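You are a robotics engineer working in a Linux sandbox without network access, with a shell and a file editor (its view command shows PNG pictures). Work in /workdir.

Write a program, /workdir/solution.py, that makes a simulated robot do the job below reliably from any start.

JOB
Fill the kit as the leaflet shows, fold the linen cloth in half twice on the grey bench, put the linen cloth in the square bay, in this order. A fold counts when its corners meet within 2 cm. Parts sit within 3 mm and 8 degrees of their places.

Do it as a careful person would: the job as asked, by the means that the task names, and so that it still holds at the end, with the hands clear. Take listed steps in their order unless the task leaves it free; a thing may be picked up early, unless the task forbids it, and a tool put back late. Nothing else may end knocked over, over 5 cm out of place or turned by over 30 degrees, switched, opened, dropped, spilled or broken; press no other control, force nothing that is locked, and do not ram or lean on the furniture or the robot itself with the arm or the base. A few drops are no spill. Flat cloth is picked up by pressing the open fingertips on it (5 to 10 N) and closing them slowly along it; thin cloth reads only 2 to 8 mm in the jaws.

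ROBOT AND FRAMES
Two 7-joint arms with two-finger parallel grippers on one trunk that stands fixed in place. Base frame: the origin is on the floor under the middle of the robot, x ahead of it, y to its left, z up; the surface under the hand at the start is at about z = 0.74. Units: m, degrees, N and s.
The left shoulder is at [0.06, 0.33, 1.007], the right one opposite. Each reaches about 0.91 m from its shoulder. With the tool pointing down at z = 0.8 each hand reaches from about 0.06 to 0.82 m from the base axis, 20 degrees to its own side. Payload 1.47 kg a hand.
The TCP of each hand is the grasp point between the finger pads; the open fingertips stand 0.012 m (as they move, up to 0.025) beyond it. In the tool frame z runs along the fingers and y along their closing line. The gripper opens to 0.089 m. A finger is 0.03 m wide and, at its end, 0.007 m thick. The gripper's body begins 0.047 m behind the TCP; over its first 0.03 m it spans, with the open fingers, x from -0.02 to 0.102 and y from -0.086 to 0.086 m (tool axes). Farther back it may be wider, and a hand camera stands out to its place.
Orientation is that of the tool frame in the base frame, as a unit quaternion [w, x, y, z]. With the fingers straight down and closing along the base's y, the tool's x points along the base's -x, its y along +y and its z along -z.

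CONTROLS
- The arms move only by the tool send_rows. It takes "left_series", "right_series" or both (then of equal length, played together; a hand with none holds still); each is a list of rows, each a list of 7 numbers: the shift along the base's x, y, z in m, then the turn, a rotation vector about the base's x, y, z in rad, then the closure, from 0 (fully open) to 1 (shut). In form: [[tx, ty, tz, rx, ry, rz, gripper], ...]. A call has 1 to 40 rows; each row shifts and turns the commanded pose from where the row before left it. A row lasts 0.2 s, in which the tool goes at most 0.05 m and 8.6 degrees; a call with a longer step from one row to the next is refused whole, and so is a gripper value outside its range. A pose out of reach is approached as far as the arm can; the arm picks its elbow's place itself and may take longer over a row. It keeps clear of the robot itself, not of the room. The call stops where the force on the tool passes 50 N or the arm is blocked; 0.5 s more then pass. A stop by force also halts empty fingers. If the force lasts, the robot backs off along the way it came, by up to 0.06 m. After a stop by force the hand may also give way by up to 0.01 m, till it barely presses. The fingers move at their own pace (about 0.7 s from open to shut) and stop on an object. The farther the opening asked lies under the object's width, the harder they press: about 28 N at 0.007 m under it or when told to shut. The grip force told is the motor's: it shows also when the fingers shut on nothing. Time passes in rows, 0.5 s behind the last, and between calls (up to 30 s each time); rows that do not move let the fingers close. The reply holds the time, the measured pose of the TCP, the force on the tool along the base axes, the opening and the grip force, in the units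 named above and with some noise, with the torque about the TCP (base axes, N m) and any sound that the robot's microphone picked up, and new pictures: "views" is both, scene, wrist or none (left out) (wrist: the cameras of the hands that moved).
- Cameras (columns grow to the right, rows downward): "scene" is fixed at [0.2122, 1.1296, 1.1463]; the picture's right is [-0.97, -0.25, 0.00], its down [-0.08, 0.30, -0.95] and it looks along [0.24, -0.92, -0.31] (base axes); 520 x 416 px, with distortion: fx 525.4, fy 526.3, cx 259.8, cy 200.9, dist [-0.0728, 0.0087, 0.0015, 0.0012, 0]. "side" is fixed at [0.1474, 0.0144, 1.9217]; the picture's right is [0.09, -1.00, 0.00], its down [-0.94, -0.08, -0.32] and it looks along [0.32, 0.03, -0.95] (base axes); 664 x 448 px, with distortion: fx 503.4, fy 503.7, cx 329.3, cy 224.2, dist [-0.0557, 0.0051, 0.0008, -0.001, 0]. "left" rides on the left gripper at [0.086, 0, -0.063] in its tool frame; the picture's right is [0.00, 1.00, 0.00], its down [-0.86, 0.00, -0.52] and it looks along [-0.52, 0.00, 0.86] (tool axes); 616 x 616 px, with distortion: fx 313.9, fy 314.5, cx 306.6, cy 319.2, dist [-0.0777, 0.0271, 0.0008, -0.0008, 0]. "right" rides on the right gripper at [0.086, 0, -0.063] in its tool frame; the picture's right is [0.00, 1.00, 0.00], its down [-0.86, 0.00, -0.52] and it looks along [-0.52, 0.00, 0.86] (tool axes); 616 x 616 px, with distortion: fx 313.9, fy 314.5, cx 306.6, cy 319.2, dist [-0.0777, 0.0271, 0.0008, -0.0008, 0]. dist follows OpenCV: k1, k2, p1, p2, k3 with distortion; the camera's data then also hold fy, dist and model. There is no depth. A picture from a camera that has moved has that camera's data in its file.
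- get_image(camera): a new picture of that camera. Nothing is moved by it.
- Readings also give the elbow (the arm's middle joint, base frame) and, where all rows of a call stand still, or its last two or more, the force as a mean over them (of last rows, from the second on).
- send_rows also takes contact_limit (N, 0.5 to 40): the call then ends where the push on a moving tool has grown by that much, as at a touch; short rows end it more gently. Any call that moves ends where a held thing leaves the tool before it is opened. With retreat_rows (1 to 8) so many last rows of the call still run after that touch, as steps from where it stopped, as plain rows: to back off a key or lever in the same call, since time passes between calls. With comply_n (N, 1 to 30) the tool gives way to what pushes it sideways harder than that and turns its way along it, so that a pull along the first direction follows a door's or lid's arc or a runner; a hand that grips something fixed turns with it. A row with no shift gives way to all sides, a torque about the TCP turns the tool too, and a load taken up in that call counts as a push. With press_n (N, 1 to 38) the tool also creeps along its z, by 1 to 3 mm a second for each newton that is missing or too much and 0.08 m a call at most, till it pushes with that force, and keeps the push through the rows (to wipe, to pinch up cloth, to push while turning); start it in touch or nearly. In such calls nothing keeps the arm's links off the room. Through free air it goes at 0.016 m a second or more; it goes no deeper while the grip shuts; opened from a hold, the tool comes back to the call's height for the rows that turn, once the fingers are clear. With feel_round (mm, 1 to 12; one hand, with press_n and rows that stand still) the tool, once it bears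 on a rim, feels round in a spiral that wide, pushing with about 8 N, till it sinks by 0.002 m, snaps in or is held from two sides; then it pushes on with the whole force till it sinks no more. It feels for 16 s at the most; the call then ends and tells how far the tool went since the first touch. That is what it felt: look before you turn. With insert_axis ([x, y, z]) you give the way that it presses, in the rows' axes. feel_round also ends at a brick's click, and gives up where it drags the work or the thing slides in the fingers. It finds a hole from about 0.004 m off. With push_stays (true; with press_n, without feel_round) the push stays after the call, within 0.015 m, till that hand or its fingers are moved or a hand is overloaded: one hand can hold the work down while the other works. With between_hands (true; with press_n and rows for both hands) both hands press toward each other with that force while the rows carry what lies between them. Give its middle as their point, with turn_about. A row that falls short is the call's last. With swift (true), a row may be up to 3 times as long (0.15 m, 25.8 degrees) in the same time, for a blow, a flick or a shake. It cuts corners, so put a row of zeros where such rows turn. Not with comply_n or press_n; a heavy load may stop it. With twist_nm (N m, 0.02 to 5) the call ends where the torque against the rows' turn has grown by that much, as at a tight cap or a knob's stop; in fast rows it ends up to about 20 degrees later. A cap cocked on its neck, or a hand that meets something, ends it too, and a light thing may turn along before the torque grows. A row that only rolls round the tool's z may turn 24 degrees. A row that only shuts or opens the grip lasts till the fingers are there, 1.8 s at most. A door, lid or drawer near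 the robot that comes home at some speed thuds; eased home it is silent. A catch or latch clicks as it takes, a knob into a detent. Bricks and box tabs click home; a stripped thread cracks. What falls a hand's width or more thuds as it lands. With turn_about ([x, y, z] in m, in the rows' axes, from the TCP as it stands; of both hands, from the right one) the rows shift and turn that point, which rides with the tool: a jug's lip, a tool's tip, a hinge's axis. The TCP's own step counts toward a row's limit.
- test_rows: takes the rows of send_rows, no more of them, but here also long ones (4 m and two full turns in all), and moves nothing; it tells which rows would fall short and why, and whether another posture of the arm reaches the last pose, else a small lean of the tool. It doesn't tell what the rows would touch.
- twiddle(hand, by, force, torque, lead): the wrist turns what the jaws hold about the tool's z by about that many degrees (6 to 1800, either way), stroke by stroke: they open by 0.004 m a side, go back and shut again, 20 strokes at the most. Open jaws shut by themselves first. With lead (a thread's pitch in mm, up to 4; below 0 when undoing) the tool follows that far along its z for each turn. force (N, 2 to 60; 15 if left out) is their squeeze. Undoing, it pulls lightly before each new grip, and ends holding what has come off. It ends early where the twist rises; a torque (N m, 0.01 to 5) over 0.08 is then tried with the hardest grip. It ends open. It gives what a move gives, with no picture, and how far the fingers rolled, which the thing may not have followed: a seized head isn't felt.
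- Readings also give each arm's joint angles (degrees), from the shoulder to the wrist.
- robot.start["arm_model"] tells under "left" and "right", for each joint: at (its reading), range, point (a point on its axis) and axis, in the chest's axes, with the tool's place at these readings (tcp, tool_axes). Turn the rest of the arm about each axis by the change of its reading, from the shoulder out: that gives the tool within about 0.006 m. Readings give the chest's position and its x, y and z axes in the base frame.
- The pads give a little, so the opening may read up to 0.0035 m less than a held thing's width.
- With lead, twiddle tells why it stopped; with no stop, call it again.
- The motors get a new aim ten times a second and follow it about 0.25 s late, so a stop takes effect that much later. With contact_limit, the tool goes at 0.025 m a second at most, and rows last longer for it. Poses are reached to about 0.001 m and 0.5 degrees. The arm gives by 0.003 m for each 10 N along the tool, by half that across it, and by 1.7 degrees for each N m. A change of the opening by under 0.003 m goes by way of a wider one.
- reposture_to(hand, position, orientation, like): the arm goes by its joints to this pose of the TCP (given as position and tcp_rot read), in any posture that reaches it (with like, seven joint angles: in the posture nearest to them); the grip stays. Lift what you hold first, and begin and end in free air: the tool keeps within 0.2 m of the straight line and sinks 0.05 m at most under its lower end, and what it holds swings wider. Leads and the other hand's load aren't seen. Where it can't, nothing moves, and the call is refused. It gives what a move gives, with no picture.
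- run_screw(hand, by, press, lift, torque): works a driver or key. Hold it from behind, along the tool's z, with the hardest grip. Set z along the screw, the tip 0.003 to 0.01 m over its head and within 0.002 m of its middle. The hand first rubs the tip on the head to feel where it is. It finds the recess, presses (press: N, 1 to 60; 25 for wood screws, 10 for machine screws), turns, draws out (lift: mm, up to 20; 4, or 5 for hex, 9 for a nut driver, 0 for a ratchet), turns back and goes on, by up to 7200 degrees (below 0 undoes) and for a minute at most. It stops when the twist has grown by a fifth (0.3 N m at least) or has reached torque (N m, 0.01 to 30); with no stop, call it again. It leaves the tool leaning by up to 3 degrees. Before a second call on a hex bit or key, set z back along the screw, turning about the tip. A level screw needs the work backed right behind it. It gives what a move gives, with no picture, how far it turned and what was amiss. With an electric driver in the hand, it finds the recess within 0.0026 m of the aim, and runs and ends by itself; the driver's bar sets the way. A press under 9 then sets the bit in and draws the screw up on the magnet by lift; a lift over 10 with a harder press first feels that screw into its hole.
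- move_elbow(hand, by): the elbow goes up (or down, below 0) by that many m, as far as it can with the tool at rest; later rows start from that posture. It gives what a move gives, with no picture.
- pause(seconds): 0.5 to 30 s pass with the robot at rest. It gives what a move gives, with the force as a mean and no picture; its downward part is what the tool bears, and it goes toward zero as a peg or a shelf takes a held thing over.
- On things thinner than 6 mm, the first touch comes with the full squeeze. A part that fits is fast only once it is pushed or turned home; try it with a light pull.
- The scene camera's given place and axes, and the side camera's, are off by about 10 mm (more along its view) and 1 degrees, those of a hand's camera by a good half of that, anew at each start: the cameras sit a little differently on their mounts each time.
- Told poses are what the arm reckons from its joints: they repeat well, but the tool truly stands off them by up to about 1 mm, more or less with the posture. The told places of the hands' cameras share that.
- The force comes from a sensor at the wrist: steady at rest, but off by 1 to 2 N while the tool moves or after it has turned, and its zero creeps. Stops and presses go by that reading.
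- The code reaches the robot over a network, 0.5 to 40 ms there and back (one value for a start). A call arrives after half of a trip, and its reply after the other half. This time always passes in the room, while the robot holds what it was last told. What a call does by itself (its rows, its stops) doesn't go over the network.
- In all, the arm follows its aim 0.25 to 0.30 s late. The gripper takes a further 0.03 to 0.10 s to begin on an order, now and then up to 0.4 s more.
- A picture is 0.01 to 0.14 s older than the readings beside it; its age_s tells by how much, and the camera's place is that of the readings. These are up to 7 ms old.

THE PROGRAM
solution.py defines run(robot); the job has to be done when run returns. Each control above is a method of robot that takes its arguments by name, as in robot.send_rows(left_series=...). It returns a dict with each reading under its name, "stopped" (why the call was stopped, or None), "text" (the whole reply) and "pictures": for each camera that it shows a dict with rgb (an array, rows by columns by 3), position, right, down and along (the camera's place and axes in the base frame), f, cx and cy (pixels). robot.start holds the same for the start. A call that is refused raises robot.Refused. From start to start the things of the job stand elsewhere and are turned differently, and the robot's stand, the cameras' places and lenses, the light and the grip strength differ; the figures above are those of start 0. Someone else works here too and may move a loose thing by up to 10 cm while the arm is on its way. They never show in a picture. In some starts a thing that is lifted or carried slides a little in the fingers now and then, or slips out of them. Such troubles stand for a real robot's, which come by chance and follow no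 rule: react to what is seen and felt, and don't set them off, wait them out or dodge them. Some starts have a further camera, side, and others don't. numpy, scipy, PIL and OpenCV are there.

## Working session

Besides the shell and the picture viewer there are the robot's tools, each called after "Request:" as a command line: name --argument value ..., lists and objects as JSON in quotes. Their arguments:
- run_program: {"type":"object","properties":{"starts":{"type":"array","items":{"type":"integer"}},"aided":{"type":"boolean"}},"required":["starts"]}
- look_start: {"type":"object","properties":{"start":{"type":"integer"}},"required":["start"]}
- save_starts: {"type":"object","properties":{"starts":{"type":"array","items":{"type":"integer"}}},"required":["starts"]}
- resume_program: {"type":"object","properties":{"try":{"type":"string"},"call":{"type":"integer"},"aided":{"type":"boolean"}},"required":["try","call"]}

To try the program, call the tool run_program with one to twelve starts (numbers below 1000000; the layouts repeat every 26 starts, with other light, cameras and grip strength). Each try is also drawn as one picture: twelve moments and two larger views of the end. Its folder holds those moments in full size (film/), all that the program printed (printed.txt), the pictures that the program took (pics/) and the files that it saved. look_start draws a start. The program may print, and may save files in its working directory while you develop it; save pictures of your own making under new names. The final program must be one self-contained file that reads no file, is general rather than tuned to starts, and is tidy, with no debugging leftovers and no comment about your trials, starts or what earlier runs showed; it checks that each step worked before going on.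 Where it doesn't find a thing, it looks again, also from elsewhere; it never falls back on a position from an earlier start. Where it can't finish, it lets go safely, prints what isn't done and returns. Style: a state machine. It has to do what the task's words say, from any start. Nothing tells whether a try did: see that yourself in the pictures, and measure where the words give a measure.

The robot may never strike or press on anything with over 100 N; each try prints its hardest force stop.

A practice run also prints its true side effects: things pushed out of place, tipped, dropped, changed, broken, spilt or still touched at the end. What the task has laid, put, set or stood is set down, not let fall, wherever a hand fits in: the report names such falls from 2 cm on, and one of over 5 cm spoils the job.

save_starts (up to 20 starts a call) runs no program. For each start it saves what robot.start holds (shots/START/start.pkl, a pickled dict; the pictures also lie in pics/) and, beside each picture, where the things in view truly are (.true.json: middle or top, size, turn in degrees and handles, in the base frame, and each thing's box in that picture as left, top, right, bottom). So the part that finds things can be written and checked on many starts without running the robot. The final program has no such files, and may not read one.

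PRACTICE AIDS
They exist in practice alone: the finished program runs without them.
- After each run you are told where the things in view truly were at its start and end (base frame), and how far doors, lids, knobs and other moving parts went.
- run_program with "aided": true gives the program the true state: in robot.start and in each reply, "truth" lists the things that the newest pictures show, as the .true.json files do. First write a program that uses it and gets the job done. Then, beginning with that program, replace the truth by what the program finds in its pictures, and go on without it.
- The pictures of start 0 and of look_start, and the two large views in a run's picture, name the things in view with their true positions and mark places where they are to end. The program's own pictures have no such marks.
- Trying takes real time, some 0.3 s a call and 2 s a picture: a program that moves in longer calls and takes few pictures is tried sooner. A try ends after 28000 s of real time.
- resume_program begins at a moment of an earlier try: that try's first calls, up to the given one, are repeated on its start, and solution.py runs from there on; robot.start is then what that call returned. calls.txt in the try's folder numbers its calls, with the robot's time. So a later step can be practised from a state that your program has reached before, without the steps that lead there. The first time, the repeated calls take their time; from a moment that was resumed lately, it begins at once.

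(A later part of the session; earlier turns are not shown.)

```bash
cd /workdir && cat src/h_cloth.py src/z_job.py
```

```text
# --------------------------------------------------------------------------
# Seeing the cloth
# --------------------------------------------------------------------------

CLOTH_SIDE = 0.27
CELL = 0.001
MAP_ORIGIN = np.array([BENCH_FRONT + 0.002, BENCH_END + 0.01])
MAP_GRID = level_grid(np.arange(MAP_ORIGIN[0], 0.42, CELL), np.arange(MAP_ORIGIN[1], BAY_Y[1] + 0.006, CELL), 0.0)
TAN_HUE = (0.19, -0.335)
BLUE_HUE = (-0.34, 0.30)


@dataclass
class Corner:
    """A corner of the cloth's outline, with the directions of its two edges."""
    tip: np.ndarray
    edges: np.ndarray  # the bluer one first
    blue: np.ndarray  # for each edge, how much of it is lined by a stripe
    score: float

    @property
    def inward(self):
        return unit(self.edges.sum(0))

    @property
    def striped(self):
        return self.blue[0] > 0.6 and self.blue[1] < 0.5


@dataclass
class Box:
    """The smallest rectangle around the cloth's outline."""
    middle: np.ndarray
    back: np.ndarray  # toward the edge that trailed when the cloth was laid
    depth: float
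    width: float

    @property
    def across(self):
        return np.cross(self.back, UP)

    def at(self, back, across):
        """The point at these shares of the way from the middle to the sides."""
        return self.middle + back * self.depth / 2 * self.back + across * self.width / 2 * self.across


def disc(radius):
    return cv2.getStructuringElement(cv2.MORPH_ELLIPSE, (2 * radius + 1,) * 2)


def bench_hue(hues):
    """The least tan of the frequent hues."""
    if len(hues) < 100:
        raise Trouble("the bench does not show")
    tries = hues[::len(hues) // 50]
    counts = np.sum(norm(hues - tries[:, None]) < 0.08, 1)
    frequent = tries[counts > 0.3 * counts.max()]
    best = frequent[np.argmin(frequent @ TAN_HUE)]
    return np.median(hues[norm(hues - best) < 0.15], 0)


class ClothMap:
    """The bay and the bench right of it from above: where it shows, where there is cloth, and where its stripes."""

    def __init__(self, kit, shown, cloth, blue):
        self.kit, self.shown, self.cloth, self.blue = kit, shown, cloth, blue
        mask = cv2.morphologyEx(np.uint8(cloth > 0.5), cv2.MORPH_OPEN, disc(1))
        contours = cv2.findContours(mask, cv2.RETR_EXTERNAL, cv2.CHAIN_APPROX_NONE)[0]
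        contour = max(contours, key=cv2.contourArea, default=np.zeros((1, 1, 2), np.int32))
        self.mask = cv2.drawContours(np.zeros_like(mask), [contour], 0, 1, -1)
        self.area = self.mask.sum() * CELL ** 2
        if self.area < 0.004:
            raise Trouble("the cloth does not show")
        self.outline = self.to_base(contour[:, 0])
        self.middle = self.to_base(np.argwhere(self.mask).mean(0)[::-1])

    @classmethod
    def of_bench(cls, view, kit):
        ground = kit.to_base(MAP_GRID)
        ground[..., 2] = kit.surface(ground) + 0.001
        shown = (view.sample(view.clear, ground) > 0.99) & (kit.surface(ground, 0.003) <= BOARD_Z)
        hue = view.sample(view.tones, ground)[..., 1:]
        hue = hue - bench_hue(hue[shown & (ground[..., 2] < BOARD_Z)][::20])
        redder_than_tan = hue @ unit((-TAN_HUE[1], TAN_HUE[0]))
        tan = ramp(hue @ unit(TAN_HUE) / norm(TAN_HUE), 0.25, 0.75)
        tan *= ramp(redder_than_tan, np.where(kit.surface(ground, 0.012) > BENCH_Z, 0.16, 0.5), 0.08)
        blue = ramp(hue @ unit(BLUE_HUE) / norm(BLUE_HUE), 0.2, 0.6)
        return cls(kit, shown, cv2.morphologyEx(np.maximum(tan, blue), cv2.MORPH_CLOSE, disc(2)) * shown, blue * shown)

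    @classmethod
    def of_bay(cls, view, kit):
        """The cloth is less red than wood that is as dark."""
        ground, (x, y, _) = kit.to_base(MAP_GRID + (FLOOR_Z + 0.004) * UP), np.moveaxis(MAP_GRID, -1, 0)
        shown = (view.sample(view.clear, ground) > 0.99) & (abs(x) < KIT_X[1]) & (y > KIT_Y[0])
        if not shown.any():
            raise Trouble("the bay does not show")
        warmth = view.sample(view.tones, ground) @ np.float32([0.3, 1.0, 0.0])
        cloth = ramp(np.percentile(warmth[shown], 80) - blur(warmth, 1.0), 0.05, 0.11)
        return cls(kit, shown, cv2.morphologyEx(cloth * shown, cv2.MORPH_OPEN, disc(4)), np.zeros_like(cloth))

    @classmethod
    def agreed(cls, maps):
        """What several maps have in common."""
        looks = np.sum([each.shown for each in maps], 0)
        cloth = np.min([np.where(each.shown, each.cloth, looks > 0) for each in maps], 0)
        return cls(maps[0].kit, looks > 0, cloth, np.sum([each.blue for each in maps], 0) / np.maximum(looks, 1))

    def to_base(self, pixels):
        places = MAP_ORIGIN + CELL * np.asarray(pixels, float)[..., ::-1]
        return self.kit.to_base(np.concatenate([places, np.full_like(places[..., :1], BENCH_Z)], -1))

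    def at(self, image, points):
        return sample(np.float32(image), ((self.kit.from_base(points)[..., :2] - MAP_ORIGIN) / CELL)[..., ::-1])

    def box(self, toward):
        (x, y), size, angle = cv2.minAreaRect(np.float32(self.outline[:, :2]))
        quarters = round(wrap(bearing(toward) - angle) / 90.0)
        return Box(vec(x, y, BENCH_Z), heading(angle + 90.0 * quarters), size[quarters % 2], size[1 - quarters % 2])

    def gap(self, point):
        return norm((self.outline - point)[:, :2]).min()

    def lies_flat(self, box, depth, width, slack):
        """Whether the cloth fills its box, and that is of this size, or larger by slack at the most."""
        spare = vec(box.depth - depth, box.width - width)
        return self.area > 0.9 * box.depth * box.width and spare.min() > -0.015 and np.all(spare < slack)

    def quadrangle(self, box):
        """Where the lines through the four sides meet, in order round the cloth."""
        lines = []
        for quarter in range(4):
            outward, along = (turn(UP, 90.0 * quarter) @ side for side in (box.back, box.across))
            depth, width = (box.width, box.depth) if quarter % 2 else (box.depth, box.width)
            u, v = ((self.outline - box.middle) @ np.array([along, outward]).T).T
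            side = (abs(u) < 0.36 * width) & (v > depth / 2 - 0.04)
            offset, slope = least_squares(lambda line: 1000.0 * (line[0] + line[1] * u[side] - v[side]),
                                          (depth / 2, 0.0), loss="soft_l1").x
            lines.append(vec((outward - slope * along)[:2], offset))
        pairs = np.stack([lines, np.roll(lines, 1, 0)], 1)
        return box.middle + np.linalg.solve(pairs[..., :2], pairs[..., 2:])[..., 0] @ np.eye(3)[:2]

    def has_moved(self, later, around):
        """Whether a later map shows the outline elsewhere near a place."""
        near = self.outline[(norm(self.outline - around) < 0.1) & (later.at(later.shown, self.outline) > 0.99)]
        return len(near) > 50 and np.percentile([later.gap(point) for point in near[::5]], 35) > 0.007

    @cached_property
    def corners(self):
        """The corners of the outline that are about right-angled, the most clear-cut first."""
        path = ndimage.gaussian_filter1d(self.outline, 1.0, 0, mode="wrap")
        lengths = np.cumsum(norm(path - np.roll(path, 1, 0)))
        reach, found = np.arange(0.004, 0.0221, 0.001), []
        for here in np.arange(0.0, lengths[-1], 0.0015):
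            arms = np.stack([np.interp(here + np.outer((-1, 1), reach), lengths, axis, period=lengths[-1])
                             for axis in path.T], -1)
            middles, edges = arms.mean(1), unit(np.einsum("ijk,j->ik", arms, reach - reach.mean()))
            angle = angle_between(*edges)
            if not 45.0 < angle < 120.0:
                continue
            along = np.linalg.solve(np.column_stack([edges[0, :2], -edges[1, :2]]), (middles[1] - middles[0])[:2])
            tip = middles[0] + along[0] * edges[0]
            inward = unit(edges.sum(0))
            if self.at(self.mask, tip + 0.012 * inward) < 0.5 or self.at(self.shown, tip + 0.01 * circle(8)).min() < 0.5:
                continue
            crooked = np.sqrt(np.mean(norm(np.cross(arms - middles[:, None], edges[:, None])) ** 2))
            flaws = vec((angle - 85.0) / 30.0, crooked / 0.001, norm(self.outline - tip).min() / 0.004)
            sideways = unit(inward - (edges @ inward)[:, None] * edges)
            blue = self.at(self.blue, tip + edges[:, None] * (reach + 0.004)[:, None] + 0.0035 * sideways[:, None]).mean(1)
            order = np.argsort(-blue)
            found.append(Corner(tip, edges[order], blue[order], float(np.exp(-0.5 * flaws @ flaws))))
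        corners = []
        for corner in sorted(found, key=lambda corner: -corner.score):
            if all(norm(corner.tip - other.tip) > 0.015 for other in corners):
                corners.append(corner)
        return corners


class Cloth:
    """The cloth as several views show it."""

    def __init__(self, views, kit):
        self.views, self.maps = views, [ClothMap.of_bench(view, kit) for view in views]
        self.map = ClothMap.agreed(self.maps)

    @cached_property
    def corners(self):
        """Corners that the views agree on, each at its height over the bench, the most clear-cut first."""
        heights, found = np.arange(0.0, 0.04, 0.001), []
        sightings = [(corner, view, corner.tip + np.outer(heights / (view.place[2] - BENCH_Z), view.place - corner.tip))
                     for view, each in zip(self.views, self.maps) for corner in each.corners]
        for corner, _, ray in sightings:
            support = np.array([other.score * np.exp(-0.5 * (norm(other_ray - ray) / 0.004) ** 2)
                                * (other.inward @ corner.inward > 0.7) for other, _, other_ray in sightings])
            level = np.argmax(support.sum(0) - heights)
            weights = support[:, level] / support[:, level].sum()
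            tip, blue = (weights @ np.array(values) for values in zip(*((s[2][level], s[0].blue) for s in sightings)))
            score = support[:, level].sum() / len(self.views) * np.exp(-heights[level] / 0.04)
            found.append((score + 0.1 * corner.score, Corner(tip, corner.edges, blue, score)))
        corners = []
        for _, corner in sorted(found, key=lambda entry: -entry[0]):
            if all(norm((corner.tip - other.tip)[:2]) > 0.02 for other in corners):
                corners.append(corner)
        return corners


# --------------------------------------------------------------------------
# The job
# --------------------------------------------------------------------------

# For each hand: places (x, y, yaw) from which to look for the kit, and views (y on the kit, yaw) to calibrate by.
OVERLOOKS = {"left": ((0.42, 0.2, -200.0), (0.40, 0.05, -230.0), (0.45, 0.3, -160.0)),
             "right": ((0.45, 0.05, -150.0), (0.42, 0.15, -130.0), (0.45, -0.05, -170.0))}
CALIBRATION_LOOKS = {"left": ((0.15, -110.0), (0.02, -190.0), (0.16, -200.0), (0.09, -290.0)),
                     "right": ((0.09, -50.0), (0.09, -130.0), (0.09, -210.0))}


class State(Enum):
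    SIGHT_RIGHT = auto()
    SIGHT_LEFT = auto()
    NEXT_PART = auto()
    SEARCH_PARTS = auto()
    INSPECT_PART = auto()
    PICK_PART = auto()
    PUT_PART = auto()
    RECOVER_PART = auto()
    CHECK_KIT = auto()
    FIND_CLOTH = auto()
    OPEN_CLOTH = auto()
    DRAPE_CLOTH = auto()
    SQUARE_CLOTH = auto()
    FOLD_ONCE = auto()
    FOLD_TWICE = auto()
    STOW_CLOTH = auto()
    CHECK_BAY = auto()
    RECOVER_CLOTH = auto()
    GIVE_UP = auto()
    END = auto()


# For each state: how often it may be entered (for each part), and what follows trouble in it.
RULES = {
    State.SIGHT_RIGHT: (6, State.SIGHT_RIGHT),
    State.SIGHT_LEFT: (6, State.SIGHT_LEFT),
    State.NEXT_PART: (99, State.RECOVER_PART),
    State.SEARCH_PARTS: (14, State.RECOVER_PART),
    State.INSPECT_PART: (12, State.RECOVER_PART),
    State.PICK_PART: (10, State.RECOVER_PART),
    State.PUT_PART: (10, State.RECOVER_PART),
    State.RECOVER_PART: (20, State.RECOVER_PART),
    State.CHECK_KIT: (8, State.RECOVER_PART),
    State.FIND_CLOTH: (60, State.FIND_CLOTH),
    State.OPEN_CLOTH: (30, State.RECOVER_CLOTH),
    State.DRAPE_CLOTH: (15, State.RECOVER_CLOTH),
    State.SQUARE_CLOTH: (10, State.RECOVER_CLOTH),
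    State.FOLD_ONCE: (10, State.RECOVER_CLOTH),
    State.FOLD_TWICE: (8, State.RECOVER_CLOTH),
    State.STOW_CLOTH: (6, State.RECOVER_CLOTH),
    State.CHECK_BAY: (10, State.RECOVER_CLOTH),
    State.RECOVER_CLOTH: (25, State.RECOVER_CLOTH),
    State.GIVE_UP: (1, State.END),
}


class Job:
    """The state machine: each state is the method of its name and returns the next state."""

    def __init__(self, robot):
        self.rig = Rig(robot)
        self.filler = self.folder = self.part = None
        self.squared = self.folded = self.stowed = False
        self.nudges = 0
        self.visits, self.state = Counter(), State.SIGHT_RIGHT

    def run(self):
        while self.state is not State.END:
            self.visits[self.state, self.part] += 1
            if self.visit > RULES[self.state][0]:
                self.state = State.GIVE_UP
            try:
                self.state = getattr(self, self.state.name.lower())()
            except Trouble as trouble:
                print(f"{self.state.name}: {trouble}")
                self.state = RULES[self.state][1]

    @property
    def visit(self):
        return self.visits[self.state, self.part]

    def sight(self, hand):
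        """Find the kit with a hand's camera, and calibrate that on the empty pockets."""
        x, y, yaw = OVERLOOKS[hand.side][(self.visit - 1) % 3]
        hand.travel(Way(vec(x, y, LOOK_Z), tool_frame(yaw, 12.0)))
        views = [hand.look()]
        score, kit, _ = match_pockets(views[0], LEAFLET, (x, y), 0.3)
        if score < 0.55:
            raise Trouble("the kit does not show")
        for y, yaw in CALIBRATION_LOOKS[hand.side]:
            hand.move(hand.within_reach(viewpoint(kit.at(0.0, y, RIM_Z), 0.25, yaw, 25.0)))
            views.append(hand.look())
        kit, hand.mount_error = calibrate(views, kit.at(0.0, 0.09, 0.0))
        hand.colour_cast = colour_cast(views, kit)
        return kit

    def sight_right(self):
        self.rig.left.travel(parked(self.rig.left, None))
        kit = self.sight(self.rig.right)
        self.rig.right.travel(parked(self.rig.right, kit))
        return State.SIGHT_LEFT

    def sight_left(self):
        self.filler = Filler(self.rig.left, Scene(self.rig, self.sight(self.rig.left)))
        return State.NEXT_PART

    def next_part(self):
        placements = self.filler.scene.placements
        self.part = next((part for part in LEAFLET if part not in self.filler.seated), None)
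        if self.part is None:
            return State.CHECK_KIT
        placement = placements.get(self.part)
        if placement is None or (len(placements) < len(LEAFLET) and self.visits[State.SEARCH_PARTS, self.part] < 3):
            return State.SEARCH_PARTS
        plain = placement.tilt < 1.0 and placement.score > SURE_SCORE and not self.visits[State.PICK_PART, self.part]
        return State.PICK_PART if plain else State.INSPECT_PART

    def search_parts(self):
        self.filler.survey()
        return State.NEXT_PART

    def inspect_part(self):
        self.filler.inspect(self.part)
        return State.NEXT_PART if self.part in self.filler.seated else State.PICK_PART

    def pick_part(self):
        self.filler.pick(self.part)
        return State.PUT_PART

    def put_part(self):
        self.filler.put()
        return State.NEXT_PART

    def recover_part(self):
        filler = self.filler
        filler.rise()
        if filler.grip and not filler.holds():
            filler.grip, filler.lost_at = None, filler.hand.position
        if not filler.grip:
            return State.NEXT_PART
        if self.visits[State.PUT_PART, self.part] % 2 == 0:
            filler.target = filler.parking(self.part)
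        return State.PUT_PART

    def check_kit(self):
        if not self.filler.check_kit():
            return State.NEXT_PART
        self.filler.go(parked(self.rig.left, self.filler.kit))
        self.folder = Folder(self.rig, self.filler.scene)
        return State.END if self.stowed else State.FIND_CLOTH

    def find_cloth(self):
        self.folder.look()
        if self.folded and self.folder.is_folded_twice():
            return State.STOW_CLOTH
        if self.folded:
            self.folded = False
            return State.DRAPE_CLOTH
        if self.folder.is_folded_once():
            return State.FOLD_TWICE
        if self.folder.is_open():
            return State.FOLD_ONCE if self.squared else State.SQUARE_CLOTH
        self.squared = False
        return State.OPEN_CLOTH

    def open_cloth(self):
        pinches = self.folder.neighbour_corners()
        if pinches is None:
            return State.DRAPE_CLOTH
        plan = self.folder.plan_opening(pinches)
        if plan.course is not None:
            self.folder.lay(plan)
        elif self.nudges < 3:
            self.nudges += 1
            self.folder.draw_near(pinches[0])
        else:
            return State.DRAPE_CLOTH
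        return State.FIND_CLOTH

    def drape_cloth(self):
        self.nudges = 0
        self.folder.drape_by_corner()
        return State.FIND_CLOTH

    def square_cloth(self):
        self.squared = True
        self.folder.square()
        return State.FIND_CLOTH

    def fold_once(self):
        self.folder.fold_once()
        return State.FIND_CLOTH

    def fold_twice(self):
        self.folder.fold_twice()
        self.folded = True
        return State.FIND_CLOTH

    def stow_cloth(self):
        self.folder.stow()
        return State.CHECK_BAY

    def check_bay(self):
        packet = self.folder.look_into_bay()
        self.stowed = self.folder.is_stowed(packet)
        if not self.stowed:
            self.folded = False
            self.folder.drape(packet.middle, 0.0)
            return State.FIND_CLOTH
        self.rig.right.travel(parked(self.rig.right, self.folder.kit))
        return State.CHECK_KIT

    def recover_cloth(self):
        self.folder.let_go()
        return State.FIND_CLOTH

    def give_up(self):
        print("Not done")
        return State.END


def run(robot):
    Job(robot).run()
```

```bash
cd /workdir && head -c 29000 src/i_folder.py
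```

```text
# --------------------------------------------------------------------------
# Handling the cloth
# --------------------------------------------------------------------------

HOLD_OPENING = 0.001
HOVER = 0.08
LOOK_Z = 1.06
FREE_Z = 0.92
TRUNK_FRONT = 0.2
LEFT_STANDBY = (0.36, 0.2)
ATTITUDES = np.array(list(itertools.product((0, 180), range(-60, 61, 15), (0, 15, 30, 42, -15))))
CLOTH_AREAS = ((0.05, -0.38), (0.2, -0.3), (0.2, -0.5), (-0.05, -0.5), (-0.05, -0.28))
DOWNWARD = [0.0, 0.0, -1.0]

# Paths of the nip: distances short of the end, heights, and tilts of the fingers toward the trailing cloth.
FOLD_PATH = ((0.23, 0.16, 35), (0.21, 0.11, 35), (0.158, 0.072, 35), (0.105, 0.051, 35), (0.053, 0.03, 35), (0.0, 0.012, 35))
BAY_PATH = ((0.2, 0.22, 0), (0.2, 0.17, 10), (0.15, 0.13, 25), (0.09, 0.08, 25), (0.04, 0.04, 25), (0.0, 0.012, 25))
FOLD_END = (0.0, -0.30)
TOP_HALF_SHORTER = 0.004
STOW_INSET = 0.03


def parked(hand, kit):
    """Where a hand waits out of the other's way."""
    place = vec(0.36, 0.5) if hand.side == "left" else kit.at(-0.03, -0.42, 0.0)[:2]
    return Way(vec(place, LOOK_Z), tool_frame(-180.0))


def holds_cloth(hand):
    return hand.closure > 0.98 and max(0.0006, 0.0003 + FULL_OPENING * (1.0 - hand.closure)) < hand.opening < 0.02


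def nip_offset(frame):
    """From the TCP to the lowest edge of the shut fingertips."""
    return frame @ vec(-0.015 * np.clip(frame[2, 0] / 0.17, -1.0, 1.0), 0.0, TIP_BEYOND_TCP)


@dataclass
class Pinch:
    """Where a hand takes the cloth, and the way in which the ridge between its pads should run."""
    hand: Hand
    point: np.ndarray
    ridge: float
    opening: float
    flap: float = 0.0  # length of the cloth that it takes up ahead of the nip
    slack: float = 0.0  # by how much the ridge may run askew
    force: float = 7.0
    shift: object = 0.0  # how far the hand goes along the bench from there


@dataclass
class Course:
    """A way to draw hanging cloth out flat: the nips' path, with the fingers' tilt toward the trailing cloth."""
    path: np.ndarray
    tilts: np.ndarray
    back: np.ndarray
    ridge: float
    middle: np.ndarray
    opening: float
    cost: float = 0.0


@dataclass(eq=False)
class Stance:
    """An attitude of a hand (its flip, how far it stands askew, its lean), and its waypoints at a row of places."""
    hand: Hand
    attitude: np.ndarray
    ways: list
    cost: float

    def way(self, index, lift=0.0, **options):
        return Way(self.ways[index].position + lift * UP, self.ways[index].frame, **options)

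    @cached_property
    def skeletons(self):
        return np.array([self.hand.skeleton(way.position, way.frame) for way in (self.ways[0], self.ways[-1])])


@dataclass
class Plan:
    """For each pinch, the hand's stance at it and along the course."""
    cost: float
    pinches: list = None
    course: Course = None
    takes: list = None
    carries: list = None


def crowding(stances):
    """What speaks against the arms standing so at one time."""
    gap = min((norm(one.skeletons[:, None] - other.skeletons[:, :, None]).min()
               for one, other in itertools.combinations(stances, 2)), default=1.0)
    return np.inf if gap < 0.12 else 3.0 * ramp(gap, 0.18, 0.12)


def trailing_path(length, run):
    """The path by which cloth that hangs this long is laid and dragged taut."""
    shares = np.array([1.0, 0.75, 0.5, 0.25, 0.1])
    return [(run + 0.02, length + 0.04, 40.0), *zip(run * shares, length * shares ** 0.8, 40.0 * shares)]


def combing_path(length, run):
    """Likewise for cloth that is lowered in front of the bench and drawn in over its edge."""
    return [(run, length + 0.06, 25.0), (run, 0.05, 25.0), (0.05, 0.025, 5.0)]


class Planner:
    """Finds how the hands can stand at the cloth and carry it."""

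    def __init__(self, scene):
        self.scene, self.kit, self.obstacles = scene, scene.kit, scene.obstacles()

    def has_room(self, stance, opening):
        gaps = np.array([self.scene.gaps(way.position, way.frame, opening, self.obstacles) for way in stance.ways])
        return np.all(gaps > (0.008, -0.003))

    def are_apart(self, stances, opening):
        """Whether grippers that stand so keep clear of each other."""
        return all(self.scene.gaps(one.position, one.frame, opening, gripper_points(other.position, other.frame, opening))[0] > 0.015
                   for one, other in itertools.permutations([stance.ways[0] for stance in stances], 2))

    def course(self, end, yaw, side, path, opening, depth, cost=0.0):
        """A course in the kit's frame; seen from the left hand toward the right one, the cloth trails left (1) or right (-1)."""
        path, back = np.array(path, float), side * heading(yaw + self.kit.yaw)
        end = self.kit.to_base(end)
        return Course(end + path[:, :2] @ np.array([back, UP]), path[:, 2], back, yaw + self.kit.yaw - 90.0,
                      end + depth / 2 * back, opening, cost)

    def courses(self, depth, width, pinch, best_side=0):
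        """Ways to lay cloth of this size on the bench, each with a last stroke over the pinched flap."""
        length, finish = depth - pinch.flap, [(0.015, 0.01, 0.0), (0.0, 0.003, 0.0), (-pinch.opening, 0.0, 0.0)]
        for yaw, (ahead, aside, awkward), side in itertools.product(
                (0, 12, 24, 36), ((0.022, 0.025, 0.0), (0.07, 0.025, 0.5), (0.12, 0.025, 1.0), (0.008, 0.01, 2.0)), (1, -1)):
            half = abs(turn(UP, yaw)) @ vec(depth, width, 0.0) / 2
            middle = vec(BENCH_FRONT + ahead + half[0], BOARD_Y[0] - aside - half[1], BENCH_Z)
            end = middle + (pinch.flap - depth / 2) * side * heading(yaw)
            starts = [(trailing_path(length, length + trail), 0.5 + (0.15 - trail) / 0.04) for trail in (0.15, 0.11, 0.07)]
            if side < 0:
                to_edge = (2 * half[0] + ahead + 0.03) / heading(yaw)[0] - pinch.flap
                starts = [(combing_path(length, to_edge), 0.0), *starts[1:]]
            for start, cost in starts:
                cost += yaw / 24.0 + awkward + 4.0 * (side == -best_side)
                course = self.course(end, yaw, side, start + finish, pinch.opening, length - pinch.flap, cost)
                if course.path[:, 0].min() - abs(course.back[1]) * width / 2 > TRUNK_FRONT:
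                    yield course

    def stances(self, pinch, points, ridge, tilts):
        """The stances in which a hand reaches all the points, tilted as given, with its ridge running this way."""
        hand = pinch.hand
        for attitude in ATTITUDES[abs(ATTITUDES[:, 1]) <= pinch.slack]:
            flip, askew, lean = attitude
            frames = tilts @ tool_frame(ridge + flip + askew, lean)
            ways = [Way(point - nip_offset(frame), frame) for point, frame in zip(points, frames)]
            margin = min(hand.reach_margin(way.position, way.frame) for way in ways)
            if margin > 0.008 and all(hand.can_take(way.position, way.frame) for way in ways):
                yield Stance(hand, attitude, ways, (askew / 40.0) ** 2 + (lean / 40.0) ** 2 + ramp(margin, 0.03, 0.0))

    def takes(self, pinches):
        """The best ways for the hands to stand at their pinches at one time with their costs, a few for each way to face."""
        options = [[stance for stance in self.stances(pinch, (pinch.point, pinch.point + HOVER * UP, pinch.point + pinch.shift),
                                                      pinch.ridge, [np.eye(3)] * 3)
                    if self.has_room(stance, pinch.opening)] for pinch in pinches]
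        pairings = [(sum(stance.cost for stance in stances) + crowding(stances), stances) for stances in itertools.product(*options)]
        chosen, counts = [], Counter()
        for cost, stances in sorted(pairings, key=lambda pairing: pairing[0]):
            flips = tuple(stance.attitude[0] for stance in stances)
            if cost < np.inf and counts[flips] < 15 and self.are_apart(stances, pinches[0].opening):
                counts[flips] += 1
                chosen.append((cost, stances))
        return chosen

    def plan(self, pinches, span, courses):
        """The best way to lay the cloth by pinches that are held this far apart."""
        def strain(take, carry):
            flipped, askew, lean = carry.attitude - take.attitude
            return np.inf if flipped else carry.cost + (askew / 25.0) ** 2 + (lean / 20.0) ** 2

        @lru_cache(maxsize=None)
        def best_carry(take, carries, opening):
            for carry in sorted(carries, key=lambda carry: strain(take, carry)):
                rolls = [take.hand.roll(stance.ways[0].position, stance.ways[0].frame) for stance in (take, carry)]
                if strain(take, carry) < best.cost and abs(rolls[1] - rolls[0]) < 170.0 and has_room(carry, opening):
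                    return strain(take, carry), carry
            return np.inf, None

        choices, best, has_room = self.takes(pinches), Plan(np.inf), lru_cache(maxsize=None)(self.has_room)
        for course in sorted(courses, key=lambda course: course.cost):
            if not choices or course.cost + choices[0][0] > best.cost:
                break
            tilts = np.array([turn(np.cross(course.back, UP), tilt) for tilt in course.tilts])
            options = [tuple(self.stances(pinch, course.path + (index - 0.5) * span * heading(course.ridge), course.ridge, tilts))
                       for index, pinch in enumerate(pinches)]
            for cost, takes in choices:
                costs, carries = zip(*(best_carry(*pair, course.opening) for pair in zip(takes, options)))
                cost += course.cost + sum(costs)
                if cost < best.cost and crowding(carries) < np.inf and self.are_apart(carries, course.opening):
                    best = Plan(cost, pinches, course, takes, carries)
        return best


class Folder:
    """The steps by which the hands open, fold and carry the cloth."""

    def __init__(self, rig, scene):
        self.rig, self.kit, self.planner = rig, scene.kit, Planner(scene)
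        self.cloth, self.areas = None, itertools.cycle(CLOTH_AREAS)
        self.last_seen = self.kit.at(*next(self.areas), BENCH_Z)
        self.back, self.spine, self.doubted = heading(0.0), heading(0.0), False

    # ---- Moves

    def hands_at_work(self):
        left, right = self.rig.left, self.rig.right
        return [left, right] if self.kit.from_base(left.position)[1] < KIT_Y[1] else [right]

    def rise(self, hand, closure=None):
        hand.move(Way(vec(hand.position[:2], max(hand.position[2], FREE_Z)), closure=closure))

    def approach(self, pinches, stances):
        """Bring the fingers over their pinches; the left arm, which may reach under the right one, is never the higher."""
        for pinch, stance in zip(pinches[::-1], stances[::-1]):
            hand = pinch.hand
            self.rise(hand, closure_for(pinch.opening))
            high = hand.within_reach(stance.way(0, FREE_Z - stance.ways[0].position[2]), 0.008)
            if hand is self.rig.right:
                hand.travel(high)
            else:
                hand.travel(Way(vec(LEFT_STANDBY, LOOK_Z), tool_frame(-200.0)))
                hand.move(high)
        self.rig.together({stance.hand: [stance.way(0, HOVER)] for stance in stances})

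    def withdraw_left(self):
        left, right = self.rig.left, self.rig.right
        if left in self.hands_at_work():
            homeward = 0.04 * heading(bearing(left.shoulder - left.position))
            with suppress(Trouble):
                self.rig.together({left: [Way(left.position + 0.04 * UP + homeward)], right: [Way(right.position + 0.06 * UP)]})
            left.travel(Way(vec(LEFT_STANDBY, LOOK_Z), tool_frame(-200.0)))
        if norm(left.position - parked(left, self.kit).position) > 0.02:
            left.move(parked(left, self.kit))

    def check_unmoved(self, pinch):
        """Raise if the cloth no longer lies as it did; a second doubt in a row is put down to the camera's slant."""
        try:
            moved = self.cloth.map.has_moved(ClothMap.of_bench(pinch.hand.look(), self.kit), pinch.point)
        except Trouble:
            moved = True
        self.doubted = moved and not self.doubted
        if self.doubted:
            raise Trouble("the cloth has moved")

    def check_held(self, pinches):
        if not all(holds_cloth(pinch.hand) for pinch in pinches):
            raise Trouble("the cloth is not in the fingers")

    def press(self, pinches, stances, *ways):
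        """Set the open fingertips on the cloth, and keep them pressed on it through the waypoints."""
        downs = {}
        for pinch, stance in zip(pinches, stances):
            down = stance.way(0, 0.005, step=0.015)
            down.position += (TIP_BEYOND_TCP - tip_beyond(pinch.opening)) * down.frame[:, 2]
            downs[pinch.hand] = [down]
        self.rig.together(downs)
        self.rig.together({pinch.hand: ways for pinch in pinches}, press_n=pinches[0].force, insert_axis=DOWNWARD)

    def reach_for(self, plan):
        if plan.course is None:
            raise Trouble("the hands cannot get at the cloth")
        self.approach(plan.pinches, plan.takes)
        if self.cloth:
            self.check_unmoved(plan.pinches[-1])

    def pinch(self, plan):
        """Press the open fingertips on the cloth and close them slowly along it."""
        closing = Way(closure=closure_for(HOLD_OPENING), rows=int(plan.pinches[0].opening / 0.0035))
        self.press(plan.pinches, plan.takes, Way(rows=6), closing, Way(rows=3))

    def gather(self, plan):
        """Pinch two layers: two wide strokes heap up both, and the fingers shut before the lower one creeps out."""
        hand, opening = plan.pinches[0].hand, plan.pinches[0].opening
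        self.press(plan.pinches, plan.takes, Way(rows=8), Way(closure=closure_for(0.04), rows=16), Way(rows=2))
        hand.move(Way(hand.position + 0.012 * UP, rows=2), Way(closure=closure_for(opening), rows=4))
        self.press(plan.pinches, plan.takes, Way(rows=8), Way(closure=closure_for(0.03), rows=19), Way(rows=2),
                   Way(closure=1.0), Way(rows=3))

    def carry(self, plan, last=None):
        """Lift what is pinched and draw it out along the course."""
        self.check_held(plan.pinches)
        self.rig.together({take.hand: [take.way(0, HOVER, step=0.015), carry.way(0, step=0.02), Way(rows=5)]
                           for take, carry in zip(plan.takes, plan.carries)})
        self.check_held(plan.pinches)
        self.back, self.last_seen = plan.course.back, plan.course.middle
        self.rig.together({carry.hand: [replace(way, step=0.015) for way in carry.ways[1:last]] for carry in plan.carries})

    def lay(self, plan):
        """Pinch the cloth, draw it out, and stroke the pinched ridges down."""
        self.reach_for(plan)
        self.pinch(plan)
        self.carry(plan, -1)
        self.rig.together({carry.hand: [Way(closure=closure_for(plan.course.opening), rows=3), Way(rows=2),
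                                        carry.way(-1, step=0.008), Way(rows=2), carry.way(-1, HOVER, step=0.02)]
                           for carry in plan.carries})
        self.withdraw_left()

    def slip_off(self, plan):
        """Open the slanting fingers and draw them back from the cloth."""
        hand = plan.pinches[0].hand
        clear = hand.position - 0.065 * hand.frame[:, 2]
        hand.move(Way(closure=closure_for(plan.course.opening), rows=6), Way(rows=2), Way(clear, step=0.008), Way(clear + 0.05 * UP))

    def slide(self, strokes):
        """Press shut fingers on the cloth and draw it along; each stroke is a hand, a point and a shift."""
        pinches = [Pinch(hand, self.on_surface(point), bearing(shift) + 90.0, 0.004, slack=60.0, shift=shift)
                   for hand, point, shift in strokes]
        choices = self.planner.takes(pinches)
        if not choices:
            raise Trouble("the hands cannot get at the cloth")
        stances = choices[0][1]
        self.approach(pinches, stances)
        self.rig.together({stance.hand: [stance.way(0, 0.004, step=0.015)] for stance in stances})
        self.rig.together({hand: [Way(rows=8), Way(hand.position + shift, step=0.003), Way(rows=3)] for hand, _, shift in strokes},
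                          press_n=6.0, insert_axis=DOWNWARD)
        self.rig.together({hand: [Way(hand.position + HOVER * UP, step=0.02)] for hand, _, _ in strokes})
        self.withdraw_left()

    def let_go(self):
        """Lower the cloth to the bench if it hangs, open the fingers and lift the hands clear."""
        hands = self.hands_at_work()
        middle = np.mean([hand.position for hand in hands], 0)
        if any(holds_cloth(hand) for hand in hands) and middle[2] > RIM_Z + 0.03:
            self.last_seen = self.on_free_bench(middle, 0.16)
            across = (self.last_seen - middle) * (1, 1, 0)
            for shift in (across, (BENCH_Z + 0.06 - middle[2]) * UP):
                with suppress(Trouble):
                    self.rig.together({hand: [Way(hand.position + shift, step=0.01)] for hand in hands}, contact_limit=8.0)
        self.rig.together({hand: [Way(closure=min(hand.closure, closure_for(0.035)), rows=3), Way(rows=2)] for hand in hands})
        lift = max(0.0, FREE_Z - 0.04 - min(hand.position[2] for hand in hands))
        with suppress(Trouble):
            self.rig.together({hand: [Way(hand.position + lift * UP, step=0.02)] for hand in hands})
        self.withdraw_left()

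    # ---- Looks

    def on_surface(self, point, thickness=0.0):
        return vec(point[:2], self.kit.surface(point) + thickness)

    def on_free_bench(self, point, margin):
        """The nearest place on the bench right of the kit that lies this far from its ends."""
        x, y, _ = self.kit.from_base(point)
        return self.kit.at(np.clip(x, BENCH_FRONT + margin / 2, 0.25), np.clip(y, BENCH_END + margin, BOARD_Y[0] - margin / 2), BENCH_Z)

    def look(self):
        """See the cloth from three sides; where it does not show, the next look goes elsewhere."""
        hand, views, yaws = self.rig.right, [], (-110.0, -180.0, -250.0)
        place, self.last_seen = self.last_seen, self.kit.at(*next(self.areas), BENCH_Z)
        self.rise(hand, 0.0)
        for yaw in yaws if hand.roll(hand.position, hand.frame) > 0 else yaws[::-1]:
            hand.travel(hand.within_reach(viewpoint(self.on_free_bench(place, 0.15), 0.32, yaw, 15.0, 12.0)))
            views.append(hand.look())
        self.cloth = Cloth(views, self.kit)
        self.last_seen = self.cloth.map.middle
        if norm(self.on_free_bench(self.last_seen, 0.15) - self.on_free_bench(place, 0.15)) > 0.09:
            raise Trouble("the cloth lies at the edge of the pictures")

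    @property
    def box(self):
        return self.cloth.map.box(self.back)

    def is_open(self):
        return self.cloth.map.lies_flat(self.box, CLOTH_SIDE, CLOTH_SIDE, 0.03)

    def is_folded_once(self):
        return self.cloth.map.lies_flat(self.box, CLOTH_SIDE / 2, CLOTH_SIDE, (0.016, 0.024))

    def is_folded_twice(self):
        return self.cloth.map.lies_flat(self.box, CLOTH_SIDE / 2, CLOTH_SIDE / 2, 0.03)

    def look_into_bay(self):
        hand, self.cloth = self.rig.right, None
        self.rise(hand, 0.0)
        hand.travel(hand.within_reach(viewpoint(self.kit.at(*BAY_MIDDLE, FLOOR_Z), 0.25, -150.0, 10.0, 12.0)))
        return ClothMap.of_bay(hand.look(), self.kit)

    def is_stowed(self, packet):
        """Whether the cloth in the bay lies within it and is still folded."""
        places = self.kit.from_base(packet.outline)[:, :2]
        inside = np.all(abs(places - BAY_MIDDLE) < BAY_X[1] + 0.008)
        return inside and packet.lies_flat(packet.box(heading(self.kit.yaw)), CLOTH_SIDE / 2, CLOTH_SIDE / 2, 0.03)

    # ---- Opening

    def corner_pinch(self, hand, corner, edge, sign):
        along, across = corner.edges[edge], corner.edges[1 - edge]
        return Pinch(hand, self.on_surface(corner.tip + 0.017 * along + 0.014 * across), bearing(sign * along), 0.035, 0.03, 45.0)

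    def neighbour_corners(self):
        """Pinches at the two corners that most likely end one edge, or None."""
        def joining_edge(corner, other):
            if corner.striped:
                return int(not other.striped)
            return int(np.argmax(corner.edges @ (other.tip - corner.tip)))

        best, least = None, 0.12
        for pair in itertools.combinations(self.cloth.corners[:6], 2):
            merit = np.prod([corner.score if corner.striped else 0.55 * corner.score ** 3 for corner in pair])
            if merit > least and 0.09 < norm(pair[0].tip - pair[1].tip) < CLOTH_SIDE + 0.015:
                best, least = sorted(pair, key=lambda corner: norm(corner.tip - self.rig.left.shoulder)), merit
        return best and [self.corner_pinch(self.rig.left, best[0], joining_edge(*best), 1),
                         self.corner_pinch(self.rig.right, best[1], joining_edge(*best[::-1]), -1)]

    def plan_opening(self, pinches):
        return self.planner.plan(pinches, 0.23, self.planner.courses(CLOTH_SIDE, CLOTH_SIDE, pinches[0]))

    def draw_near(self, pinch):
        """Slide the corner of a pinch toward the left hand."""
        corner = min(self.cloth.corners, key=lambda corner: norm(corner.tip - pinch.point))
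        point = corner.tip + 0.035 * corner.inward
        toward = self.kit.at(BENCH_FRONT + 0.06, BOARD_Y[0] - 0.06, BENCH_Z) - vec(point[:2], BENCH_Z)
        self.slide([(self.rig.right, point, min(0.06, norm(toward)) * unit(toward))])

    def drape(self, point, ridge):
        """Lift the cloth by one point and draw it out lengthwise, so that other corners come to lie free."""
        pinch = Pinch(self.rig.right, self.on_surface(point), ridge, 0.035, 0.03, 60.0)
        courses = list(self.planner.courses(1.38 * CLOTH_SIDE, CLOTH_SIDE, pinch))
        self.lay(min((self.planner.plan([replace(pinch, ridge=ridge + flip)], 0.0, courses) for flip in (0.0, 180.0)),
                     key=lambda plan: plan.cost))

    def drape_by_corner(self):
        """Drape the cloth by a clear-cut corner that lies far from its middle or, if it lies slim, far from its long axis."""
        cloth, box = self.cloth, self.box
        weights = np.array([box.back * (box.depth < 2.2 * box.width), box.across * (box.width < 2.2 * box.depth)])
        corner = max(cloth.corners, key=lambda corner: corner.score * norm(weights @ (corner.tip - box.middle)) ** 2, default=None)
        if corner is None:
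            self.drape(cloth.map.middle, 0.0)
        else:
            self.drape(corner.tip + 0.022 * corner.inward, bearing(corner.inward) + 90.0)

    # ---- Folding

    def square(self):
        """Laid cloth is askew; stretch its shorter diagonal, by a little more since it springs back."""
        corners = self.cloth.map.quadrangle(self.box)
        short, long = sorted((corners[0::2], corners[1::2]), key=lambda ends: norm(ends[0] - ends[1]))
        stretch = min(0.04, (norm(long[0] - long[1]) - norm(short[0] - short[1])) / np.sqrt(2.0) + 0.015)
        left, right = sorted(short, key=lambda corner: norm(corner - self.rig.left.shoulder))
        self.slide([(hand, corner - 0.05 * outward, stretch / 2 * outward) for hand, corner, outward in
                    ((self.rig.left, left, unit(left - right)), (self.rig.right, right, unit(right - left)))])

    def fold_once(self):
        """Lift the open cloth by its middle line and lay it with the half that trailed on top."""
        box, points = self.box, []
        for end in (-1.0, 1.0):
            local = (self.cloth.map.outline - box.at(0.0, end)) @ np.array([box.back, end * box.across]).T
            back = np.median(local[(local[:, 0] > 0.05) & (abs(local[:, 1] + 0.03) < 0.015), 0]) - CLOTH_SIDE / 2
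            across = np.median(local[(abs(local[:, 0] - back) < 0.02) & (local[:, 1] > -0.05), 1]) - 0.012
            points.append(box.at(0.0, end) + back * box.back + across * end * box.across)
        left, right = sorted(points, key=lambda point: norm(point - self.rig.left.shoulder))
        pinches = [Pinch(hand, point, bearing(right - left), 0.04, 0.02) for hand, point in ((self.rig.left, left), (self.rig.right, right))]
        side = int(np.sign(np.cross(right - left, box.back)[2]))
        self.lay(self.planner.plan(pinches, norm(right - left), self.planner.courses(CLOTH_SIDE / 2, CLOTH_SIDE, pinches[0], side)))

    def fold_twice(self):
        """Lift both layers by their middle and lay them with the right half on top."""
        box = self.box
        along = box.across * -np.sign(box.across[1])
        pinch = Pinch(self.rig.right, box.middle + TOP_HALF_SHORTER * along, bearing(along) - 90.0, 0.088, force=9.0)
        course = self.planner.course(vec(FOLD_END, BENCH_Z), -90.0, 1, FOLD_PATH, 0.035, CLOTH_SIDE / 3)
        plan = self.planner.plan([pinch], 0.0, [course])
        self.spine = turn(UP, course.ridge - pinch.ridge) @ -box.back
        self.reach_for(plan)
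        self.gather(plan)
        self.carry(plan)
        self.slip_off(plan)

    def stow(self):
        """Lift the folded cloth by the corner where its creases meet, and draw it into the bay."""
        box = self.box
        side = np.sign(self.spine @ box.across)
        inward = unit(box.back - side * box.across)
        pinch = Pinch(self.rig.right, self.on_surface(box.at(-1.0, side) + STOW_INSET * inward, 0.01), bearing(inward) - 90.0, 0.04, force=8.0)
        end = vec(BAY_MIDDLE, FLOOR_Z) - (0.087 - STOW_INSET) * heading(-45.0)
        plan = self.planner.plan([pinch], 0.0, [self.planner.course(end, -45.0, 1, BAY_PATH, 0.03, 0.0)])
        self.reach_for(plan)
        self.pinch(plan)
        self.carry(plan)
        self.slip_off(plan)
```

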